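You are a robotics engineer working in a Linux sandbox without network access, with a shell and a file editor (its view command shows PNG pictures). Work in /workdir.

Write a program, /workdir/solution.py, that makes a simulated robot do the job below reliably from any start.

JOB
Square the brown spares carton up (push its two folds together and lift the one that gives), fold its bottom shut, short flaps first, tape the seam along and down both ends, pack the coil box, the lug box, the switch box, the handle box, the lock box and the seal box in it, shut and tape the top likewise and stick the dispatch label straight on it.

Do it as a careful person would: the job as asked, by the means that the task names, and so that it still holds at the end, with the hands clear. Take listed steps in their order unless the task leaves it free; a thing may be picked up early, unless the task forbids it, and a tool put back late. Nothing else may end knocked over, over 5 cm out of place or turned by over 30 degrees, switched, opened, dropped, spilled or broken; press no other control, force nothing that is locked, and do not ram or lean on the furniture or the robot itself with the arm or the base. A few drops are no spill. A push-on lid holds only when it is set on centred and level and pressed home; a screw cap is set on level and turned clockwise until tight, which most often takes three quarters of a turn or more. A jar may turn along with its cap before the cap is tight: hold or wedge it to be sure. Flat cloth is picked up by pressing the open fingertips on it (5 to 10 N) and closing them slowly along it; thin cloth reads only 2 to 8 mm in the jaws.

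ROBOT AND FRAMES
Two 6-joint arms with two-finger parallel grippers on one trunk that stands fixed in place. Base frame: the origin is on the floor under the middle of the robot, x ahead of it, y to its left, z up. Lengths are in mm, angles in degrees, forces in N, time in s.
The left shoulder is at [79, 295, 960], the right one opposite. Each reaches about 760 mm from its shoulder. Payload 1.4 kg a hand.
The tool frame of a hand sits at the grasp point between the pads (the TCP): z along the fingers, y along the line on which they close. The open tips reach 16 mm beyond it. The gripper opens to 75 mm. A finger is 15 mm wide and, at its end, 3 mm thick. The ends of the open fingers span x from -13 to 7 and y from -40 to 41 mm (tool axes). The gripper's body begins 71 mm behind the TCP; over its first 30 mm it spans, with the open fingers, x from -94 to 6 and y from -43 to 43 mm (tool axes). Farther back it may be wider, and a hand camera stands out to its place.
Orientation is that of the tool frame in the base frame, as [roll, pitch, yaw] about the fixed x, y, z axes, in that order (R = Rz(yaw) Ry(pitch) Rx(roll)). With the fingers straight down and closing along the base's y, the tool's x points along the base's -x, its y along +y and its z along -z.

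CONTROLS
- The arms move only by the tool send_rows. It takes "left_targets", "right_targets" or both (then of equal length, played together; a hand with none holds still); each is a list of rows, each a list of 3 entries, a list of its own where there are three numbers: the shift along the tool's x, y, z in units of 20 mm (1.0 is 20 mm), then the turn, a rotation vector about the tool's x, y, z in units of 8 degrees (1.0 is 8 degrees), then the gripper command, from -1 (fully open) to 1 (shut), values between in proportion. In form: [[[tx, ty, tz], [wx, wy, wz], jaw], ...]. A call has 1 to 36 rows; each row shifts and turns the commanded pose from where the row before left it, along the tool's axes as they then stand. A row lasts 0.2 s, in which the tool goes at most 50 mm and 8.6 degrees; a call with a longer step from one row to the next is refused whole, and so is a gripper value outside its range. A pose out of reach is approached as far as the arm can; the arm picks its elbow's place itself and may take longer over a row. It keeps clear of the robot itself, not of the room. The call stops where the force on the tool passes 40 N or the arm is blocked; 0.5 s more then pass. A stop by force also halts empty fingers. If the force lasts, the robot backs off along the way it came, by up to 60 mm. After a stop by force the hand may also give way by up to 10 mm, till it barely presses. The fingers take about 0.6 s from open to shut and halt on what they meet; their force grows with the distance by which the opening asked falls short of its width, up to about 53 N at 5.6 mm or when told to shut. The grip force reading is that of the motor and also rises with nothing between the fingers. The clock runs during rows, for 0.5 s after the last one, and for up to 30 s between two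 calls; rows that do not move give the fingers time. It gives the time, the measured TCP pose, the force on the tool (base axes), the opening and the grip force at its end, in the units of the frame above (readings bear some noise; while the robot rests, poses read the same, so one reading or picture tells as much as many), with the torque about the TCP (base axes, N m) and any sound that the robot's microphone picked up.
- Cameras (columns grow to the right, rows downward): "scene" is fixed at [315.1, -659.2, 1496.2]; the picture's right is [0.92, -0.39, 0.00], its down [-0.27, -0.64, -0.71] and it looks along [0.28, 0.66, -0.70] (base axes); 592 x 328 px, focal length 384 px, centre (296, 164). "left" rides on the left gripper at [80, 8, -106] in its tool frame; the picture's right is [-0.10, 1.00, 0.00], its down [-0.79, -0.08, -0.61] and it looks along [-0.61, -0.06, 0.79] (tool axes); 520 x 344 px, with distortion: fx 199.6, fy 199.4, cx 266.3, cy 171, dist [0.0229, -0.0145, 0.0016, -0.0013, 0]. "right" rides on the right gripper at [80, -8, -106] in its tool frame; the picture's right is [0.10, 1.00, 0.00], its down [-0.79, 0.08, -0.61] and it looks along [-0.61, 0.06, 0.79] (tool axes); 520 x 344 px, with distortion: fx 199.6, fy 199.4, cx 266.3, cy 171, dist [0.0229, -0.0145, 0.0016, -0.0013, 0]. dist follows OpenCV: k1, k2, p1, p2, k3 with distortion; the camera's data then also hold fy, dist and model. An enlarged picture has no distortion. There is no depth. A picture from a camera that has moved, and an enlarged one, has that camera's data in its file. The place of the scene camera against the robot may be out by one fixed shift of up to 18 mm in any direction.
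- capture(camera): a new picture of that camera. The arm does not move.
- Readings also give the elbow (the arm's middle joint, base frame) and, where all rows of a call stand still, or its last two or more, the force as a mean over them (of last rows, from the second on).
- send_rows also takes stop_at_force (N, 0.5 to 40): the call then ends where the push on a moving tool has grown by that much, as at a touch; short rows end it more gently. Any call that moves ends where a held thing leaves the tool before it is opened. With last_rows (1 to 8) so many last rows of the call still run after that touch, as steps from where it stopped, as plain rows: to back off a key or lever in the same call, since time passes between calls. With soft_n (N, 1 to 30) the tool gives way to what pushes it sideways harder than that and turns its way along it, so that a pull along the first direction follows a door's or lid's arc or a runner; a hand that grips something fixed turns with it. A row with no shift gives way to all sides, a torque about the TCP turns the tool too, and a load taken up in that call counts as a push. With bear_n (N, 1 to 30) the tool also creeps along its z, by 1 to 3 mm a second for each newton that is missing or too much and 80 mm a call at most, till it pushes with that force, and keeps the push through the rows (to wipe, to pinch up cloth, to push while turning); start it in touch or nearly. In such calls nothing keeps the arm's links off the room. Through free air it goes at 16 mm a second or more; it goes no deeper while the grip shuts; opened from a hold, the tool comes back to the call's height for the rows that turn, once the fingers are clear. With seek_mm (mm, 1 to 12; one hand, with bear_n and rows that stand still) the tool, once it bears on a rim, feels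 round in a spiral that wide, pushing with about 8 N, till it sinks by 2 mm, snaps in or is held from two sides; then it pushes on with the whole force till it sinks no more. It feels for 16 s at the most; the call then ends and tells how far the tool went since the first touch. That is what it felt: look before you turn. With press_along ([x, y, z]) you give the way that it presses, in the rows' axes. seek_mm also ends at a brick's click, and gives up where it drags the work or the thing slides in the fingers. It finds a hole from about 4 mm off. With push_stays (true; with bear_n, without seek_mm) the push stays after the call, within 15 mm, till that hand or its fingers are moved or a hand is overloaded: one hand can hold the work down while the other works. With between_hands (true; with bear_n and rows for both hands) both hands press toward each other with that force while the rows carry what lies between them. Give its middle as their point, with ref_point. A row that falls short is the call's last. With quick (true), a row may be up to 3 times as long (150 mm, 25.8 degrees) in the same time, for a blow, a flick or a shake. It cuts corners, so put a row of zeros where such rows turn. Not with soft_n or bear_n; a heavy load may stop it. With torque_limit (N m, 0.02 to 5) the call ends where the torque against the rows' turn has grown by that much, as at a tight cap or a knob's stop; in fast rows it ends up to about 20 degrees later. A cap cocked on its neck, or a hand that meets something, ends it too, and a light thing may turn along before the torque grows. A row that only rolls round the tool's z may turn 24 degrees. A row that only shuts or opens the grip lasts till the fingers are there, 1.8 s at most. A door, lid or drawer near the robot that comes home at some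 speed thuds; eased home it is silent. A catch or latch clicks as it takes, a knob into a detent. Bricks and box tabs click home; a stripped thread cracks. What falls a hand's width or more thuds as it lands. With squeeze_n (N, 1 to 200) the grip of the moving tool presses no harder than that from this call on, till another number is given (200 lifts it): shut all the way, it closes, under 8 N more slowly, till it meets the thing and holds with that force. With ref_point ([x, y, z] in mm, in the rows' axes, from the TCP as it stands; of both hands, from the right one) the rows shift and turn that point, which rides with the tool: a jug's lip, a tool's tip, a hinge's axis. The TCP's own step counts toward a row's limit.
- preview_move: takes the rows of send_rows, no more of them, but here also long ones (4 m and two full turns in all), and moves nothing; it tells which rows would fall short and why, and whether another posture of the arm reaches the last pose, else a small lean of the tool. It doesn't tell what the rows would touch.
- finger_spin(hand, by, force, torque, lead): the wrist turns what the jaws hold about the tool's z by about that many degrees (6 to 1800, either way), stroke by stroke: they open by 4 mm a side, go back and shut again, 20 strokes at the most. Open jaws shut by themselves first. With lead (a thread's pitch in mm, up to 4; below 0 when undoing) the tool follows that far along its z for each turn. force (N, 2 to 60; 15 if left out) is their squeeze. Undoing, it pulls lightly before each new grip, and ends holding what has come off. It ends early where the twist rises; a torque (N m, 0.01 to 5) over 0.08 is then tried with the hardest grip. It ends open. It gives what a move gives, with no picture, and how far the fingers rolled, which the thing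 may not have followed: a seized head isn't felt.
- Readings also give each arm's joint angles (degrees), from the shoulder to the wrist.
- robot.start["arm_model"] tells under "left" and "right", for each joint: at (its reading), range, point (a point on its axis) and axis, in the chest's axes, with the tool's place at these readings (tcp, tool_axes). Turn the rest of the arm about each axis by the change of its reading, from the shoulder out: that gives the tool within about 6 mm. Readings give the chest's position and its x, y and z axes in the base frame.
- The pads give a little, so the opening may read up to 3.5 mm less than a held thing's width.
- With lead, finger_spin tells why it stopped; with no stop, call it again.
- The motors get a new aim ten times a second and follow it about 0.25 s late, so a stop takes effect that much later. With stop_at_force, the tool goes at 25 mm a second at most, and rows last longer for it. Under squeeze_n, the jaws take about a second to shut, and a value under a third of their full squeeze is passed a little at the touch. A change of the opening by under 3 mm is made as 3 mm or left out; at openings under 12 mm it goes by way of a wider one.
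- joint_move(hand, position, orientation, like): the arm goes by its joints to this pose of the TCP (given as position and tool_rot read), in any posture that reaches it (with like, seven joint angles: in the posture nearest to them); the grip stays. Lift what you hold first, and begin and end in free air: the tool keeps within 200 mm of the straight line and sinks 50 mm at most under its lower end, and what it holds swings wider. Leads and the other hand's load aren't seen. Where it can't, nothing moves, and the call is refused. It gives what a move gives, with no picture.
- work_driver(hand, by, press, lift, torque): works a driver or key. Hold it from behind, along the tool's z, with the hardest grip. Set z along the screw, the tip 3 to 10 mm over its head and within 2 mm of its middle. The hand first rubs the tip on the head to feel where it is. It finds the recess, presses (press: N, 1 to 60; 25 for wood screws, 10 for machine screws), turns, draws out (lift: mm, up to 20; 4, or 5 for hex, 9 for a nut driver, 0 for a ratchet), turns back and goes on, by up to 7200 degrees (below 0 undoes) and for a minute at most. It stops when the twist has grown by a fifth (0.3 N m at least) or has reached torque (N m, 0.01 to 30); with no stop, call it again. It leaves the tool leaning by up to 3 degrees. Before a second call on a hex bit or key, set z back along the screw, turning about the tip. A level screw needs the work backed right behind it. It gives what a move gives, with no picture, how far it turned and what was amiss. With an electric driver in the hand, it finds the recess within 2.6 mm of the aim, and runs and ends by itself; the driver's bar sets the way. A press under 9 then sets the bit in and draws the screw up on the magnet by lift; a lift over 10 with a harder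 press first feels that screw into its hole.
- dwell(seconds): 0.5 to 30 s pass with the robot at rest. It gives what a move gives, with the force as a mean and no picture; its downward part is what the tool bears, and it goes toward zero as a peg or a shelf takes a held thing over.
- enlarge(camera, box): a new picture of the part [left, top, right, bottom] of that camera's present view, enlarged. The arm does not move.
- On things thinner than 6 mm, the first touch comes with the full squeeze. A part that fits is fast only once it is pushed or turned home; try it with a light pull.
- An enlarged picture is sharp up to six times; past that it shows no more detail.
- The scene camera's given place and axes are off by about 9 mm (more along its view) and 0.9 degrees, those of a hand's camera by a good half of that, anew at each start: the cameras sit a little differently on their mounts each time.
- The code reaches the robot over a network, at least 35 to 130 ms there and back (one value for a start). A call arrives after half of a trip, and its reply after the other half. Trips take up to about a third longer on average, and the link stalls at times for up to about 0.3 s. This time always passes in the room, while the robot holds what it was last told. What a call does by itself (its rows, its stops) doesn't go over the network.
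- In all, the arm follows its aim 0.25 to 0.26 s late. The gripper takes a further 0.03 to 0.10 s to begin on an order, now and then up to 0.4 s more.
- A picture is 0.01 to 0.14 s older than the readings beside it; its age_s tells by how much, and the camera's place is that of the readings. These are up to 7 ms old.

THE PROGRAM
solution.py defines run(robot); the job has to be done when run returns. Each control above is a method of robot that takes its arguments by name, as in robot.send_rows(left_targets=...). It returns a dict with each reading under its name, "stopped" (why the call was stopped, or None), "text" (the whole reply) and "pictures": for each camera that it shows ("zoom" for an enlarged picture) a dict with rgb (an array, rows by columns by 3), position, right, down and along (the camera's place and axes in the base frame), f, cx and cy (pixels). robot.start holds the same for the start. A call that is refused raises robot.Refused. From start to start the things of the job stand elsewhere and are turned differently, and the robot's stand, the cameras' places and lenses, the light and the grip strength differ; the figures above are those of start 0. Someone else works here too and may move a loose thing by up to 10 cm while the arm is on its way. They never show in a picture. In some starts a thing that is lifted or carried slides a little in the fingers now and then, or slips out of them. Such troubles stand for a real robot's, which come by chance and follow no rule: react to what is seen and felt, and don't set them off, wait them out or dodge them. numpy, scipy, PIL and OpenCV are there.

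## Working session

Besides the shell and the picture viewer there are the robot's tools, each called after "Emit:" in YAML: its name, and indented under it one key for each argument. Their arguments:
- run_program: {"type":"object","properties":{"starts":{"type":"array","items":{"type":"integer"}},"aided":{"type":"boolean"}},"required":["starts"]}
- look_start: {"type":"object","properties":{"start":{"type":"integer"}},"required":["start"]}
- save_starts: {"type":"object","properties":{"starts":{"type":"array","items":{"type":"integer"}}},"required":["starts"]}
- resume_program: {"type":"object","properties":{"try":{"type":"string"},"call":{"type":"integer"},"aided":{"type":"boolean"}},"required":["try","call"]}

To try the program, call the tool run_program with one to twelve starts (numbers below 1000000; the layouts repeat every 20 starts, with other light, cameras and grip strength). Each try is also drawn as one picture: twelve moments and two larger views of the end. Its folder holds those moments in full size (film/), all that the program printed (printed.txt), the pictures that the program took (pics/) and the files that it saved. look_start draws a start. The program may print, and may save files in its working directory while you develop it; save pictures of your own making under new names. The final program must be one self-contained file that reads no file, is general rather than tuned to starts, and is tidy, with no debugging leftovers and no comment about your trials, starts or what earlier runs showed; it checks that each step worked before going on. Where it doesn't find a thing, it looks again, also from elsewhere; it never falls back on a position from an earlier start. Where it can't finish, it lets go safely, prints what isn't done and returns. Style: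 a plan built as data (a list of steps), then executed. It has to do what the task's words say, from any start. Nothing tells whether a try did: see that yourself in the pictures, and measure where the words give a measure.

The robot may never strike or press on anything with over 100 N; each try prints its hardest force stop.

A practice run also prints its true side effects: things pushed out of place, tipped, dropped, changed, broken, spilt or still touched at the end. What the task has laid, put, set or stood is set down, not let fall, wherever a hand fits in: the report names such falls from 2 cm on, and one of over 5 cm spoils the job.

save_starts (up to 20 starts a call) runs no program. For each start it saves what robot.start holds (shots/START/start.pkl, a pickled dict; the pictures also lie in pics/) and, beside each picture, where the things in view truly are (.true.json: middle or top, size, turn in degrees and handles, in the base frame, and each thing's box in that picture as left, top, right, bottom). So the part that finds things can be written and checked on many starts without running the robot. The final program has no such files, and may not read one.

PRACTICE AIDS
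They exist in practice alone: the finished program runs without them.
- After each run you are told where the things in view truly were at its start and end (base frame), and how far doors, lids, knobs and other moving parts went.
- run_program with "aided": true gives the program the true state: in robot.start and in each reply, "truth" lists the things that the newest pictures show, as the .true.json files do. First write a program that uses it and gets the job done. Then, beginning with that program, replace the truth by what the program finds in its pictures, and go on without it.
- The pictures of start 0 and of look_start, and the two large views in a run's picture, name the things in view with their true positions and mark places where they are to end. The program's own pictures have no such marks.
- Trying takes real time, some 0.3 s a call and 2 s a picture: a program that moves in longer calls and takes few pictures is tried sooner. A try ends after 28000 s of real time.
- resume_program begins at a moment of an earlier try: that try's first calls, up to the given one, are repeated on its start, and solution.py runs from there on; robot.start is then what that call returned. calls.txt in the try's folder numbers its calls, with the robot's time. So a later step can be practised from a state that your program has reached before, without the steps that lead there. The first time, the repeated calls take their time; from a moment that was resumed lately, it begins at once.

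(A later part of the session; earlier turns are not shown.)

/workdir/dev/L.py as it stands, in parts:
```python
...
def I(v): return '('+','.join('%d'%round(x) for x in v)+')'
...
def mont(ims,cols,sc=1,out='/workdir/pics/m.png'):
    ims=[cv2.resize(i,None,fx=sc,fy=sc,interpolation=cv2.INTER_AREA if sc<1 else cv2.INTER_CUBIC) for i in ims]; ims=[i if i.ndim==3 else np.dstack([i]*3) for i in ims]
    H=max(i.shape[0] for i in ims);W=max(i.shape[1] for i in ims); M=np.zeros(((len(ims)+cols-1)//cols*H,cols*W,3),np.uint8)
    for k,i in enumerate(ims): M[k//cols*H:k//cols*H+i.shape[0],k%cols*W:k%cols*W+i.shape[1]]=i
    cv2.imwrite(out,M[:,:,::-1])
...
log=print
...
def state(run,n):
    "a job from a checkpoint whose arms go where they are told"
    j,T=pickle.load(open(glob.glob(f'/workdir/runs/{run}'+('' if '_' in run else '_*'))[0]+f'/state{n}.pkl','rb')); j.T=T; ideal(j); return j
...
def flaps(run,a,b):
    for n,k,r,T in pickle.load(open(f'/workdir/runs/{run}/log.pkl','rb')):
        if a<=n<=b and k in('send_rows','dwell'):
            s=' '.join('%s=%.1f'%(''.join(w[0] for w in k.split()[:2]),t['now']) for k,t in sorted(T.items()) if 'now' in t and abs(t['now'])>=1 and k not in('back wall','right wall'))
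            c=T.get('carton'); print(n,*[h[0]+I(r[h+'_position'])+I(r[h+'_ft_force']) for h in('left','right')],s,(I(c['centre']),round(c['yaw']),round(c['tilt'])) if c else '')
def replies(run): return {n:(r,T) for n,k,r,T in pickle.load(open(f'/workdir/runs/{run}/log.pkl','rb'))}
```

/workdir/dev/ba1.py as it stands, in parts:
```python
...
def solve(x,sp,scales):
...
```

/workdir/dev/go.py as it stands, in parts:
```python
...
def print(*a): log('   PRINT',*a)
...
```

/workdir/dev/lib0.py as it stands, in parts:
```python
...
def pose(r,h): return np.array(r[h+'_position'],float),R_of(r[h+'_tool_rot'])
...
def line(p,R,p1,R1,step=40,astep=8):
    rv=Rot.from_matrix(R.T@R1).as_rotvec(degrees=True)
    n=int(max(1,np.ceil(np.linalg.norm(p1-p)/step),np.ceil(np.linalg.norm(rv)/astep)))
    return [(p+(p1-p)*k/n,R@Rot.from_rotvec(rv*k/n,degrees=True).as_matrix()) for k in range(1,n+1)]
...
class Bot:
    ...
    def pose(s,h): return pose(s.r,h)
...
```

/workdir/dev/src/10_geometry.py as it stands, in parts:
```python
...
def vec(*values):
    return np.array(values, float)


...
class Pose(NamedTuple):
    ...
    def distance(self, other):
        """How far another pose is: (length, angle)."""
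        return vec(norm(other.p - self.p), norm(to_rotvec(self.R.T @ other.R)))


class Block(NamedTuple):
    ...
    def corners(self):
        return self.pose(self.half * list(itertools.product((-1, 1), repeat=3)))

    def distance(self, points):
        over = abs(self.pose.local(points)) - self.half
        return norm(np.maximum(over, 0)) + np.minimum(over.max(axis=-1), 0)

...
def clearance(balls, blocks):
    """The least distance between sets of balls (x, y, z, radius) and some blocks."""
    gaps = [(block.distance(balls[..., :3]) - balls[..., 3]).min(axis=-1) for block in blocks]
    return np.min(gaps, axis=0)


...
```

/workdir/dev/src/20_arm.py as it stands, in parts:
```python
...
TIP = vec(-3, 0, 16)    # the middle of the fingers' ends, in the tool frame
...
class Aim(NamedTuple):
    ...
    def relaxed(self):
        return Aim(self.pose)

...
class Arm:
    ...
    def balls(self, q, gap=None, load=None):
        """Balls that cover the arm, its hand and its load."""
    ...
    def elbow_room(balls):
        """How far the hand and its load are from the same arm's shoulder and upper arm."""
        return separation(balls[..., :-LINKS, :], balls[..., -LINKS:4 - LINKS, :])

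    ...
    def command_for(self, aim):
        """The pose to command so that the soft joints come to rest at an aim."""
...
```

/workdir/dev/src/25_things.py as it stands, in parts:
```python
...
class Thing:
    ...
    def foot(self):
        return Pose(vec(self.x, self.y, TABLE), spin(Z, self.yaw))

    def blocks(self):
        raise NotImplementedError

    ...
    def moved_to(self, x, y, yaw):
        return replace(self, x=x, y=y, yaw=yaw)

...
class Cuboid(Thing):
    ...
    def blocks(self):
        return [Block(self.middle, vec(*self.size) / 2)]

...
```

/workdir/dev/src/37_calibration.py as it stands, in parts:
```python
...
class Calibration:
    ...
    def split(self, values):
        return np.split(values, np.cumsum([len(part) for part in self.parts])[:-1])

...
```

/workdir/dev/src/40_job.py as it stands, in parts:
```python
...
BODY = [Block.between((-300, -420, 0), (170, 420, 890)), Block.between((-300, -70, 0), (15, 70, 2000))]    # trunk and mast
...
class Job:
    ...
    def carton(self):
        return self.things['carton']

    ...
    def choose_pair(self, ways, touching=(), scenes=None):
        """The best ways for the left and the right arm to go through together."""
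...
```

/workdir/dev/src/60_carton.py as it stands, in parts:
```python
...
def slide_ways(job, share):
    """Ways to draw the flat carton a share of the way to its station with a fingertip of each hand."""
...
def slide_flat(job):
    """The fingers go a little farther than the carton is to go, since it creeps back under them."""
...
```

```bash
cd /workdir/dev; sed -n '1,/== 4 push/p' ../runs/075_start49/log.txt | cut -c1-250 | grep -v CHECK | tail -22; python3 - <<'E' | cut -c1-130
exec(open('L.py').read())
flaps('075_start49',117,152)
E
```

```text
== 0 find everything  #0
   edge 252.0 296.0 -1000.0 gauge (-4,3,-2) [ 0.3  0.  -0.4  0.3 -0.1  2.2] [ 0.2  0.2 -0.3  2.3  0.1 -0.3]
   seen (490,-311,-77) corner 2 lying (0,0,0,0) | true lw=2 c(477,-241,742) -77 0
== 1 make room  #38
   seen (490,-311,-77) corner 2 lying (0,0,0,0) | true lw=2 c(477,-241,742) -77 0
== 2 slide the flat carton into reach  #97
   seen (430,-313,-125) corner 2 lying (0,0,0,0) | true lw=2 c(475,-254,742) -125 0
   NOT OK
== 2 slide the flat carton into reach AGAIN 1 #115
   NO WAY l  cost0.12 margin(5,5,5,5,39,56,57,47,47,47,47) q3 feeder=64 table=-5 own(37,-13,-13,-13,6,32,41,81,81,81,113) sep=157
   NO WAY r  cost-0.15 margin(37,45,45,45,47,50,52,54,54,54,44) q4 =99 table=57 own(95,45,45,45,45,45,45,45,45,45,95) sep=377
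  !! 123 221.8 {'left hand out of reach, approached as far as the arm can': "row 29 (row 29: the arm would meet the robot's body; short by 7.0 mm and 1.0 degrees)"}
   EXC act Trouble('left hand out of reach, approached as far as the arm can') #123 ['slide_flat', 'follow', 'move', 'send']
   PRINT Trouble: left hand out of reach, approached as far as the arm can
  !! 126 230.1 {'right hand out of reach, approached as far as the arm can': 'row 11 (row 11: joint 4 at its end (1 is at the shoulder); short by 19.0 mm and 1.0 degrees)'}
   EXC done Trouble('right hand out of reach, approached as far as the arm can') #126 ['flat_in_place', 'see_carton', 'rest', 'swing', 'swing', 'send']
   PRINT Trouble: right hand out of reach, approached as far as the arm can
== 2 slide the flat carton into reach AGAIN 2 #126
   seen (361,-240,-92) corner 2 lying (0,0,0,0) | true lw=2 c(366,-167,742) -92 0
== 3 make room there  #145
   seen (361,-240,-92) corner 2 lying (0,0,0,0) | true lw=2 c(366,-167,742) -92 0
== 4 push the folds together  #149
119 l(503,-166,819)(-1,0,0) r(222,-300,1100)(0,0,0) lw=2.0 ('(475,-254,742)', -125, 0)
120 l(503,-166,818)(0,1,0) r(394,-433,816)(-1,0,0) lw=2.0 ('(475,-254,742)', -125, 0)
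121 l(505,-168,819)(0,0,1) r(395,-435,814)(-1,1,0) lw=2.0 ('(475,-254,742)', -125, 0)
122 l(505,-168,817)(0,-1,-1) r(395,-435,814)(-2,1,1) lw=2.0 ('(475,-254,742)', -125, 0)
123 l(345,-97,765)(3,-4,10) r(434,-368,769)(3,-4,8) lw=2.0 ('(386,-187,742)', -85, 0)
124 l(345,-97,764)(1,-2,12) r(397,-350,815)(-1,0,0) lw=2.0 ('(385,-187,742)', -85, 0)
125 l(313,192,1092)(1,-1,-1) r(397,-350,815)(0,0,0) lw=2.0 ('(368,-146,742)', -92, 0)
126 l(313,192,1092)(0,0,-1) r(251,-306,1104)(-1,2,-1) lw=2.0 ('(368,-146,742)', -92, 0)
127 l(313,192,1092)(0,0,-1) r(221,-301,1102)(0,0,0) lw=2.0 ('(368,-146,742)', -92, 0)
134 l(279,-7,777)(1,0,0) r(221,-301,1102)(0,0,0) lw=2.0 ('(368,-146,742)', -92, 0)
135 l(278,-7,777)(1,0,1) r(402,-338,819)(-1,0,0) lw=2.0 ('(368,-146,742)', -92, 0)
136 l(285,-19,780)(0,-2,-1) r(399,-340,814)(0,0,0) lw=2.0 ('(368,-146,742)', -92, 0)
137 l(284,-16,780)(-1,1,0) r(399,-340,814)(0,0,0) lw=2.0 ('(368,-146,742)', -92, 0)
138 l(284,-16,780)(1,0,0) r(399,-340,814)(0,0,0) lw=2.0 ('(368,-146,742)', -92, 0)
139 l(268,-48,780)(-1,3,1) r(396,-366,808)(0,0,-1) lw=2.0 ('(366,-167,742)', -92, 0)
140 l(314,191,1094)(1,-1,2) r(396,-366,808)(0,0,0) lw=2.0 ('(366,-167,742)', -92, 0)
141 l(314,191,1094)(1,0,-1) r(223,-300,1104)(0,1,0) lw=2.0 ('(366,-167,742)', -92, 0)
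145 l(314,191,1094)(0,0,0) r(222,-300,1104)(0,0,1) lw=2.0 ('(366,-167,742)', -92, 0)
149 l(314,191,1094)(0,-1,1) r(222,-300,1104)(1,0,1) lw=2.0 ('(366,-167,742)', -92, 0)
150 l(335,28,758)(0,1,3) r(222,-300,1104)(0,-1,0) lw=2.0 ('(366,-167,742)', -92, 0)
151 l(335,28,758)(-1,1,2) r(356,-454,798)(0,-1,1) lw=2.0 ('(366,-167,742)', -92, 0)
152 l(323,10,762)(1,1,0) r(350,-454,793)(-1,1,1) lw=2.0 ('(366,-167,742)', -92, 0)
```

```bash
cd /workdir/dev; grep -A3 "== 1 make\|== 2 slide" ../runs/075_start37/log.txt | grep "seen\|==" | head -5 | cut -c1-120;  python3 - <<'E' | cut -c1-200
exec(open('L.py').read())
R=replies('075_start49'); print(R[123][0]['left_joint angles'])
for run,n,c,row in(('075_start49',97,(430,-313,-125),29),('075_start37',108,None,33)):
    j=state(run,n)
    if c: j.things['carton']=j.carton.moved_to(*c)
    print(j.carton,j.stations['opening'].x,j.stations['opening'].y,j.edge)
    s0=j.rig.send
    def send(commands,**k):
        if len(commands)==2 and len(commands[j.left])>20:
            for a,p in commands.items():
                for r in(row-6,row-3,row-1,row+2):
                    q=a.solve(p[r]); B=a.balls(q,0); print(a.name,r,I(p[r].p),I(q),'body',I([clearance(B,[b]) for b in BODY]),'elbow',round(a.elbow_room(B)),'ball',np.argmin(BODY[0].distance(B[:,:3])-B[:,3])-len(B))
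        s0(commands,**k)
    j.rig.send=send; slide_flat(j)
E
```

```text
== 1 make room  #38
   seen (566,-248,-74) corner 2 lying (0,0,0,0) | true  c(544,-173,742) -73 0
== 2 slide the flat carton into reach  #108
== 2 slide the flat carton into reach AGAIN 1 #120
== 2 slide the flat carton into reach AGAIN 2 #129
[59.6, 43.6, 0.0, 101.9, 2.5, 114.7, 38.2]
Carton(x=430, y=-313, yaw=-125, corner=2.0, lying=True, lower=0.0, front=0.0, right=0.0, back=0.0, left=0.0) 360 -240 252.0
   NO WAY l  cost0.02 margin(3,11,11,11,39,56,63,56,56,56,56) q3 feeder=66 table=34 own(81,36,36,36,42,45,73,105,105,105,141) sep=130
   NO WAY r  cost-0.15 margin(37,45,45,45,47,50,52,54,54,54,44) q4 =99 table=57 own(95,45,45,45,45,45,45,45,45,45,95) sep=367
   way l  cost-0.08 margin(17,21,21,21,45,61,65,59,59,59,59) q3 feeder=32 table=34 own(83,39,39,39,44,46,73,106,106,106,143) sep=167
   way r  cost-0.35 margin(41,49,49,49,50,50,51,52,52,52,43) q4 =99 table=57 own(95,45,45,45,45,45,45,45,45,45,95) sep=422
left 23 (341,-65,705) (-55,55,91,15,16,-26) body (38,125) elbow 268 ball -23
left 26 (313,-46,711) (-58,49,101,13,21,-34) body (3,109) elbow 269 ball -23
left 28 (294,-31,716) (-60,46,106,13,23,-40) body (-20,100) elbow 268 ball -23
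left 31 (299,-39,725) (-61,44,108,10,26,-43) body (-19,97) elbow 269 ball -23
right 23 (389,-379,750) (-15,40,106,34,6,-15) body (45,180) elbow 184 ball -13
right 26 (391,-358,750) (-11,39,108,33,6,-18) body (45,180) elbow 185 ball -13
right 28 (392,-340,751) (-8,38,109,32,6,-19) body (45,180) elbow 185 ball -13
right 31 (394,-344,751) (-7,38,110,31,3,-20) body (45,180) elbow 187 ball -13
Carton(x=np.float64(566.25), y=np.float64(-247.5), yaw=np.float64(-73.75), corner=2.0, lying=True, lower=0.0, front=0.0, right=0.0, back=0.0, left=0.0) 390 -230 304.0
   way l  cost-0.08 margin(33,36,36,36,51,64,69,72,72,72,73) q3 seal=35 table=34 own(95,45,45,45,48,54,66,75,75,75,115) sep=283
   way r  cost-0.18 margin(54,58,58,58,74,59,43,29,29,29,33) q3 =99 table=59 own(97,47,47,47,47,50,72,110,110,110,144) sep=424
left 27 (370,-20,704) (-43,52,97,11,-8,2) body (46,161) elbow 272 ball -13
left 30 (350,-15,707) (-44,49,103,8,-9,3) body (46,157) elbow 268 ball -13
left 32 (337,-13,708) (-45,47,106,6,-10,4) body (46,154) elbow 263 ball -13
left 35 (368,-20,719) (-44,47,105,2,-7,5) body (46,157) elbow 276 ball -13
right 27 (324,-342,739) (-7,26,136,9,-6,9) body (38,180) elbow 150 ball -23
right 30 (289,-337,742) (-6,20,145,6,-8,12) body (4,180) elbow 125 ball -23
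right 32 (266,-335,744) (-6,17,150,4,-8,14) body (-18,180) elbow 111 ball -23
right 35 (306,-337,751) (-6,16,149,-2,-8,14) body (10,180) elbow 134 ball -23
```

```bash
cd /workdir/dev; python3 - <<'E' | cut -c1-200
exec(open('L.py').read())
import re
for d in sorted(glob.glob('../runs/07[1-5]*')):
    try: t=open(d+'/log.txt').read(); j=state(d[8:],38)
    except: continue
    parts=re.split(r'^== ',t,flags=re.M); seq=[]
    for p in parts:
        m=re.findall(r'seen (\(.*?\))',p)
        if p.startswith('1 ') and m: seq=m[-1:]
        if p.startswith('2 '): seq.append((m[-1] if m else '?')+'!'*('EXC' in p))
    g=j.stations['opening']; print(d[8:].replace('start',''),'e%d'%j.edge,'goal',I((g.x,g.y)),*seq)
flaps('075_start49',101,110); flaps('075_start34',223,229)
E
```

```text
071_1 e260 goal (390,-230) (505,-326,-68) (396,-234,-92)
071_10 e240 goal (320,-250) (424,-289,-73) (328,-252,-87)
071_2 e348 goal (423,-230) (528,-220,-90) (398,-230,-89)
071_9 e248 goal (323,-240) (487,-315,-77) (470,-313,-81)! (405,-299,-108) (325,-208,-90)!
072_21 e256 goal (390,-230) (502,-326,-69) (393,-231,-91)
072_23 e300 goal (390,-230) (496,-134,-90) (398,-227,-91)
072_24 e292 goal (390,-230) (458,-245,-59) (423,-230,-92) (381,-231,-88)
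072_25 e300 goal (390,-230) (512,-260,-92) (425,-242,-94) (380,-225,-89)
072_26 e344 goal (419,-230) (510,-346,-88) (417,-235,-92)
072_29 e252 goal (360,-230) (489,-313,-77) (358,-234,-92)
072_30 e240 goal (320,-250) (428,-286,-73) (337,-257,-83) (326,-248,-92)
072_32 e356 goal (431,-230) (518,-117,-70) ?! ?! ?! ?! ?! ?!
072_35 e304 goal (390,-230) (500,-224,-52) (411,-234,-89)
075_32 e356 goal (431,-230) (517,-117,-70) (449,-226,-85)
075_34 e308 goal (390,-230) (463,-336,-60) (416,-279,-77) (378,-222,-97) (388,-237,-83) (396,-225,-98) (387,-239,-81) (397,-223,-99)
075_36 e300 goal (390,-230) (479,-234,-76) (412,-235,-84) (394,-231,-90)
075_37 e304 goal (390,-230) (566,-248,-74) ?! (422,-254,-94)! (380,-225,-89)
075_38 e352 goal (427,-230) (496,-272,-94) (461,-253,-95) (427,-226,-88)
075_39 e296 goal (371,-190) (423,-152,-76) (400,-181,-84) (383,-189,-87)
075_40 e340 goal (415,-230) (500,-143,-76) (433,-228,-89)
075_41 e260 goal (390,-230) (504,-328,-69) (389,-231,-91)
075_45 e304 goal (390,-230) (515,-258,-92) (443,-246,-96) (384,-229,-89)
075_47 e260 goal (390,-230) (432,-163,-90) (387,-239,-89)
075_48 e252 goal (390,-230) (462,-147,-75) (408,-223,-87)
075_49 e252 goal (360,-240) (490,-311,-77) (430,-313,-125) ?! (361,-240,-92)
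101 l(489,-141,819)(-1,1,0) r(223,-300,1102)(1,1,0) lw=2.0 ('(477,-241,742)', -77, 0)
102 l(489,-141,819)(-1,1,0) r(494,-431,817)(-2,-1,0) lw=2.0 ('(477,-241,742)', -77, 0)
103 l(491,-145,818)(-2,2,0) r(496,-434,816)(0,1,0) lw=2.0 ('(477,-241,742)', -77, 0)
104 l(491,-145,818)(1,-1,0) r(496,-434,816)(-1,1,0) lw=2.0 ('(477,-241,742)', -77, 0)
105 l(488,-143,816)(1,0,0) r(496,-434,816)(-1,0,0) lw=2.0 ('(477,-241,742)', -77, 0)
106 l(383,-67,759)(1,0,1) r(322,-353,766)(1,-2,7) lw=2.0 ('(472,-251,746)', -123, 2)
107 l(381,-63,807)(0,0,0) r(314,-348,810)(0,0,0) lw=2.0 ('(475,-254,742)', -125, 0)
108 l(287,211,1078)(-1,0,-1) r(314,-349,810)(0,0,0) lw=2.0 ('(475,-254,742)', -125, 0)
109 l(287,211,1078)(2,-1,0) r(222,-300,1100)(0,-1,0) lw=2.0 ('(475,-254,742)', -125, 0)
223 l(346,-93,826)(0,0,0) r(202,-301,1094)(0,-1,0) lw=2.0 ('(375,-164,742)', -84, 0)
224 l(346,-93,826)(0,0,0) r(432,-345,819)(-1,0,0) lw=2.0 ('(375,-164,742)', -84, 0)
225 l(345,-92,820)(0,2,0) r(434,-345,818)(0,0,1) lw=2.0 ('(375,-164,742)', -84, 0)
226 l(346,-92,820)(0,0,0) r(433,-346,816)(0,0,-1) lw=2.0 ('(375,-164,742)', -84, 0)
227 l(346,-92,820)(0,0,1) r(432,-346,815)(1,0,0) lw=2.0 ('(375,-164,742)', -84, 0)
228 l(379,-74,812)(2,-1,-1) r(409,-342,811)(-2,1,0) lw=2.0 ('(401,-152,742)', -98, 0)
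229 l(302,210,1085)(0,-1,1) r(410,-342,811)(0,0,0) lw=2.0 ('(401,-152,742)', -98, 0)
```

```bash
cd /workdir/dev; cat >> L.py <<'E'
def plan_view(j,extra=(),pts=(),k=.8):
    im=np.full((int(650*k),int(1100*k),3),255,np.uint8); P=lambda p:np.int32(np.stack([(400-p[...,1])*k,(850-p[...,0])*k],-1))
    cv2.line(im,tuple(map(int,P(vec(j.edge,400)))),tuple(map(int,P(vec(j.edge,-700)))),(0,0,0))
    for t,c in [(t,(0,0,0)) for t in j.things.values()]+list(extra):
        for b in t.blocks(): cv2.polylines(im,[cv2.convexHull(P(b.corners()))],True,c,1)
    for p in pts: cv2.circle(im,tuple(map(int,P(p))),3,(255,0,255),-1)
    return im
E
python3 - <<'E' | cut -c1-200
exec(open('L.py').read())
j=state('075_start49',97); c=j.carton; g=j.stations['opening']
creep = min(25 / (c.foot.distance(g.foot) @ (1, 2) + 1), 0.6)
pair=next(filter(None,(j.choose_pair(slide_ways(j, s), ['carton']) for s in (1+creep,1,.6))))
mont([plan_view(j,[(g,(0,160,0)),(c.moved_to(430,-313,-125),(255,0,0))],[a.pose(TIP) for w in pair for a in w.aims])],1)
for w in pair:
    print([I(w.arm.command_for(a).p-w.arm.command_for(a.relaxed()).p) for a in w.aims[2:8]])
E
```

```text
   way l  cost-0.08 margin(39,41,41,41,52,64,71,66,66,66,68) q3 label=24 table=34 own(95,45,45,45,48,60,79,99,99,99,138) sep=250
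   way r  cost-0.35 margin(24,32,32,32,41,49,57,46,46,46,49) q4 =99 table=57 own(95,45,45,45,45,45,45,49,49,49,97) sep=438
['(-30,31,-52)', '(-64,55,-75)', '(-64,57,-71)', '(-64,58,-67)', '(-64,58,-61)', '(-64,58,-56)']
['(-6,2,-22)', '(-48,19,-23)', '(-49,20,-18)', '(-50,19,-14)', '(-50,17,-9)', '(-50,15,-6)']
```

View /workdir/pics/m.png

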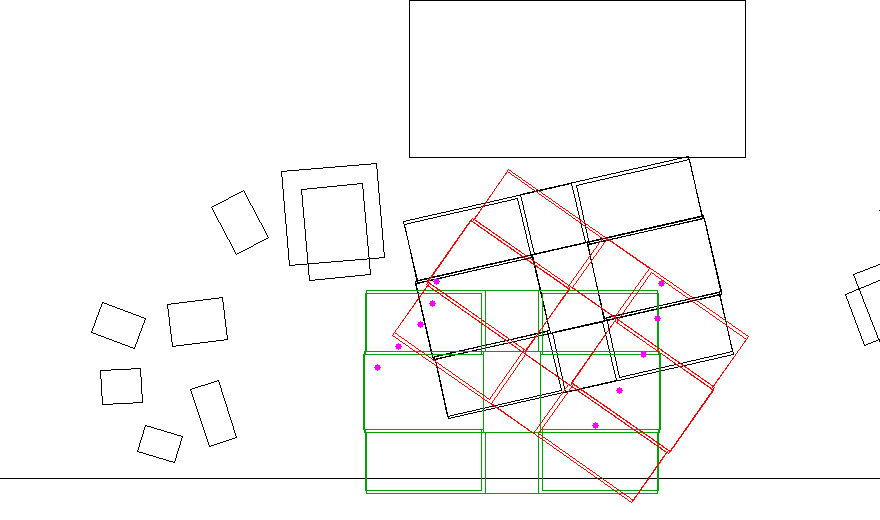

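```bash
cd /workdir/dev; cp -r src cache/src_075; cat ed.py; sed -n 1,20p src/10_geometry.py; sed -n 30,78p src/75_packing.py; cat src/80_label.py
```

```text
import glob
def sub(a,b,n=1):
    hits=[f for f in glob.glob('/workdir/dev/src/*.py') if a in open(f).read()]
    c=sum(open(f).read().count(a) for f in hits)
    assert c==n or (n==0 and c),(c,a)
    for f in hits: s=open(f).read(); open(f,'w').write(s.replace(a,b))
def redef(start,new):
    "replace the def/class that begins with `start` (with its indentation)"
    hits=[f for f in glob.glob('/workdir/dev/src/*.py') if '\n'+start in open(f).read()]; assert len(hits)==1,(hits,start)
    L=open(hits[0]).read().split('\n'); ii=[i for i,l in enumerate(L) if l.startswith(start)]; assert len(ii)==1; i=ii[0]; ind=len(start)-len(start.lstrip()); j=i+1
    while j<len(L) and (not L[j].strip() or len(L[j])-len(L[j].lstrip())>ind): j+=1
    if new:
        while not L[j-1].strip(): j-=1
    open(hits[0],'w').write('\n'.join(L[:i]+(new.strip('\n').split('\n') if new else [])+L[j:]))
"""Erect a flat carton, pack six boxes in it, tape it shut and label it.

Lengths are in mm, angles in degrees, forces in N and torques in N m, in the base frame unless told otherwise.
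The job is the list PLAN at the end of this file; run() works through it and checks every step.
"""
import itertools
from copy import copy
from dataclasses import dataclass, field, replace
from typing import Callable, NamedTuple

import cv2
import numpy as np
from scipy.spatial.transform import Rotation

X, Y, Z = np.eye(3)
ZERO = np.zeros(3)
TABLE = 740.0


class Trouble(Exception):
        aims = [Aim(down.shifted(foot.R @ (-arm.side * back * slot.lean, -side * inward, height))
                    @ Pose(-90 * Z, spin(Y, share * (slot.lean - lean))) @ Pose(90 * Z))
                for height, inward, back, share in DESCENT]
        yield Way(arm, aims, job.rig.opening(arm) + 11, lean / 100, replace(place, raised=floor))


def packing_grasps(job, name, box, *tilts):
    """Ways to take a box across its narrow side as its slot calls for."""
    slot = SLOTS[name]
    ways = grasps(getattr(job, slot.hand), box, slot.lean + vec(0, 6, -6, 12), *tilts)
    return [way for way in ways if way.note == min(box.size[:2])]


def pack(job, name):
    for least in (0.45, 0, -9):
        if job.merit(packing_grasps(job, name, locate_box(job, name)), [name]) > least:
            break
        move_box(job, name)
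    held = pick_box(job, name, lambda box: packing_grasps(job, name, box)).load.box
    way = needed(job.choose(packing_ways(job, SLOTS[name], held.stood, held.foot), ['carton'], []), f'put the {name} box in')
    put_box(job, way, 9 + 3 * job.attempt)
    job.packed[name] = way.note


def look_inside(job):
    """Bring the list of the boxes in the carton up to date."""
    carton, arm = job.carton, job.right
    ways = [Way(arm, [Aim.at(carton.foot((90, -15, 305)), carton.foot.R @ fingers(180 + toe, lean), part=arm.mount.p)],
                OPEN, lean / 20) for lean in (-12, -4) for toe in (0, 15)]
    job.begin(needed(job.choose(ways), 'look into the carton'))
    views = [job.cameras.take(arm)]
    job.rig.grip(arm, 0)    # shut, the fingers hide another part of the floor
    views.append(job.cameras.take(arm))
    cells = carton.foot.local(np.stack([MAP_X, MAP_Y, np.full_like(MAP_X, TABLE)], axis=-1))
    inside = (abs(cells[..., :2]) < (LENGTH / 2, WIDTH / 2)).all(axis=-1)
    for name in BOXES.keys() - job.things.keys():
        box = find_box(views, name, inside, job.packed[name].raised if name in job.packed else FLOOR)
        job.packed.pop(name, None)
        if box:
            job.packed[name] = box.moved_to(*carton.foot.local(box.foot.p)[:2], box.yaw - carton.yaw)


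def packed(job, name):
    see_carton(job)
    look_inside(job)
    job.rest()
    return name in job.packed


# --------------------------------------------------------------------------------------------------- the label

LABEL_LANE = 33    # from the seam to the middle of the label
PINCHED = 16       # so much of the label's length is between the fingers


@dataclass(frozen=True)
class HeldLabel:
    """The label in a tool: how far it is off the fingers' middle, how far it stands out, its turn and its droop."""
    tool: Pose
    turn: float
    aside: float = 0.0
    free: float = LABEL_SIZE[1] - PINCHED
    droop: float = 18.0

    @property
    def root(self):
        """In the tool frame, where the label's middle line leaves the fingers."""
        return Pose(TIP + self.aside * X, spin(Y, self.turn))

    def solids(self):
        root = self.tool @ self.root
        slopes = self.droop * (1 - np.linspace(7 / 8, 1 / 8, 4)[:, None] ** 3)
        line = np.cumsum([ZERO, *self.free / 4 * (cos(slopes) * Z - np.sign(root.R[2, 1]) * sin(slopes) * Y)], axis=0)
        edges = root(line[:, None] + LABEL_SIZE[0] / 2 * np.array([X, -X]))
        return [np.concatenate(pair) for pair in zip(edges, edges[1:])]


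def label_evidence(views):
    return Evidence(views, 'pale green', 'table carton tape dark', printed='dark')


def peeling_ways(job, label):
    """Ways to pinch the end that the feeder holds out and peel the label off upward."""
    along = label.foot.R[:, 1]
    for turn, lean in itertools.product(range(-60, 61, 15), (72, 66, 60)):
        R = fingers(label.yaw + 90, lean, -90) @ spin(Y, -turn)
        pinch = Aim.at(label.middle((PINCHED - LABEL_SIZE[1] / 2) * Y), R)
        aims = [pinch.shifted(-45 * along), pinch, pinch.shifted(50 * Z + 8 * along), pinch.shifted(120 * Z - 30 * along)]
        yield Way(job.left, aims, 30, abs(turn) / 150 + (72 - lean) / 60, turn)


def take_label(job):
    job.rest()
    job.things['feeder'], job.things['label'] = find_feeder(job.look(job.things['feeder'], 110), job.edge)
    job.held_label, job.left.load = None, Load()
    way = needed(job.choose(peeling_ways(job, job.things['label']), ['feeder', 'label']), 'take the label')
    job.begin(way)
    job.follow([way], 1, 2)
    job.rig.grip(job.left, 0)
    job.follow([way], 2, speed=6)
    job.held_label = HeldLabel(job.left.pose, way.note)
    corners = job.left.pose.local(np.concatenate(job.held_label.solids()))
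    job.left.load = Load(tuple((*corner, 20) for corner in corners))


def laying_ways(job):
    """Ways to lower the label's far end onto its place and let the rest follow."""
    held, lid = job.held_label, job.carton.lid
    for lean in (66, 60, 54):
        R = fingers(job.carton.yaw, lean, -90) @ held.root.R.T
        roots = [lid((LABEL_SIZE[1] / 2 - held.free * cos(slope), LABEL_LANE, held.free * sin(slope)))
                 for slope in np.linspace(105 - lean, 7, 4)]
        aims = [Aim.at(root, R, part=held.root.p) for root in roots]
        yield Way(job.left, [aims[0].shifted(35 * Z), *aims, aims[-1].shifted(-40 * lid.R[:, 0])], cost=(66 - lean) / 60)


def has_label(job):
    """Bring the label over its place and see how it sits in the jaws."""
    if not job.held_label:
        return False
    job.begin(needed(job.choose(laying_ways(job), ['carton'], []), 'bring the label to the carton'))
    guess = replace(job.held_label, tool=job.left.pose)
    evidence = label_evidence(job.look_at_load(job.left, guess))
    job.held_label = evidence.fit([guess], turn=4, aside=4, free=4, droop=4)
    return evidence.support(job.held_label) > 0.8


def pressing_ways(job, point, force):
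    """Ways for the right fingertip to press on a point of the lid."""
    for toe, lean in itertools.product((60, 90, 120), (25, 40, 55, 65)):
        press = Aim.against(job.carton.lid(point), fingers(job.carton.yaw + toe, lean), -Z, force)
        yield Way(job.right, [press.relaxed().shifted(45 * Z), press.relaxed(), press], cost=lean / 200)


def lay_label(job):
    """Lay the label on the lid and let go of it while the other hand holds its far end down."""
    if not job.held_label:
        return
    way = needed(job.choose(laying_ways(job), ['carton'], []), 'lay the label on the carton')
    job.rig.track({job.left: way.aims[:1] + way.aims[:-1]}, 8, job.held_label.root.p)
    job.left.load = Load()
    hold = needed(job.choose(pressing_ways(job, (42, LABEL_LANE, 0), 12), ['carton']), 'hold the label down')
    job.begin(hold)
    job.follow([hold], 1, speed=8)
    job.rig.grip(job.left, 14)
    job.held_label = None
    job.rig.move({job.left: [way.aims[-1], way.aims[-1].shifted(60 * Z)]}, 6)
    job.rig.move({job.right: hold.aims[1::-1]}, 10)


def labelled(job):
    """Whether the label lies on the lid, along its edges."""
    carton = see_carton(job)
    x, y, z = carton.lid(LABEL_LANE * Y)
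    place = Cuboid(x, y, carton.yaw - 90, tuple(LABEL_SIZE), z - TABLE)
    evidence = label_evidence(job.look(place, 30))
    label = evidence.fit([place], x=8, y=8, yaw=4)
    log('   label',I(carton.lid.local(label.middle.p)),label.yaw-place.yaw,evidence.support(label))
    return evidence.support(label) > 0.8 and label.is_near(place, 25, 8)


def rubbing_way(job, gap):
    """The way to draw the left fingertips over the label from its far end."""
    R = fingers(job.carton.yaw, 43)
    stroke = [Aim.against(job.carton.lid((along, LABEL_LANE, 0)), R, -Z, 8) for along in np.linspace(53, -60, 6)]
    first, last = stroke[0].relaxed(), stroke[-1].relaxed()
    return Way(job.left, [first.shifted(35 * Z), first, *stroke, last, last.shifted(35 * Z)], gap)


def rub_label(job):
    """Rub the label down from its middle outward while the other hand holds the carton."""
    strokes = [rubbing_way(job, gap) for gap in (0, 28, 58)]
    holds = [way._replace(aims=way.aims + way.aims[-1:] * 7) for way in pressing_ways(job, (60, -58, 0), 15)]
    _, hold = needed(job.choose_pair([strokes[-1], *holds], ['carton']), 'rub the label down')
    job.begin(hold)
    job.follow([hold], 1, 3, speed=10)
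    for way in strokes:
        job.begin(way)
        job.follow([way], 1, 2, speed=8)
        job.rig.track({job.left: way.aims[2:-2]}, 8, normal=Z)
        job.follow([way], -2, speed=10)
    job.rig.move({job.right: hold.aims[1::-1]}, 10)
    job.rubbed = True


def rubbed(job):
    return job.rubbed and labelled(job)
```

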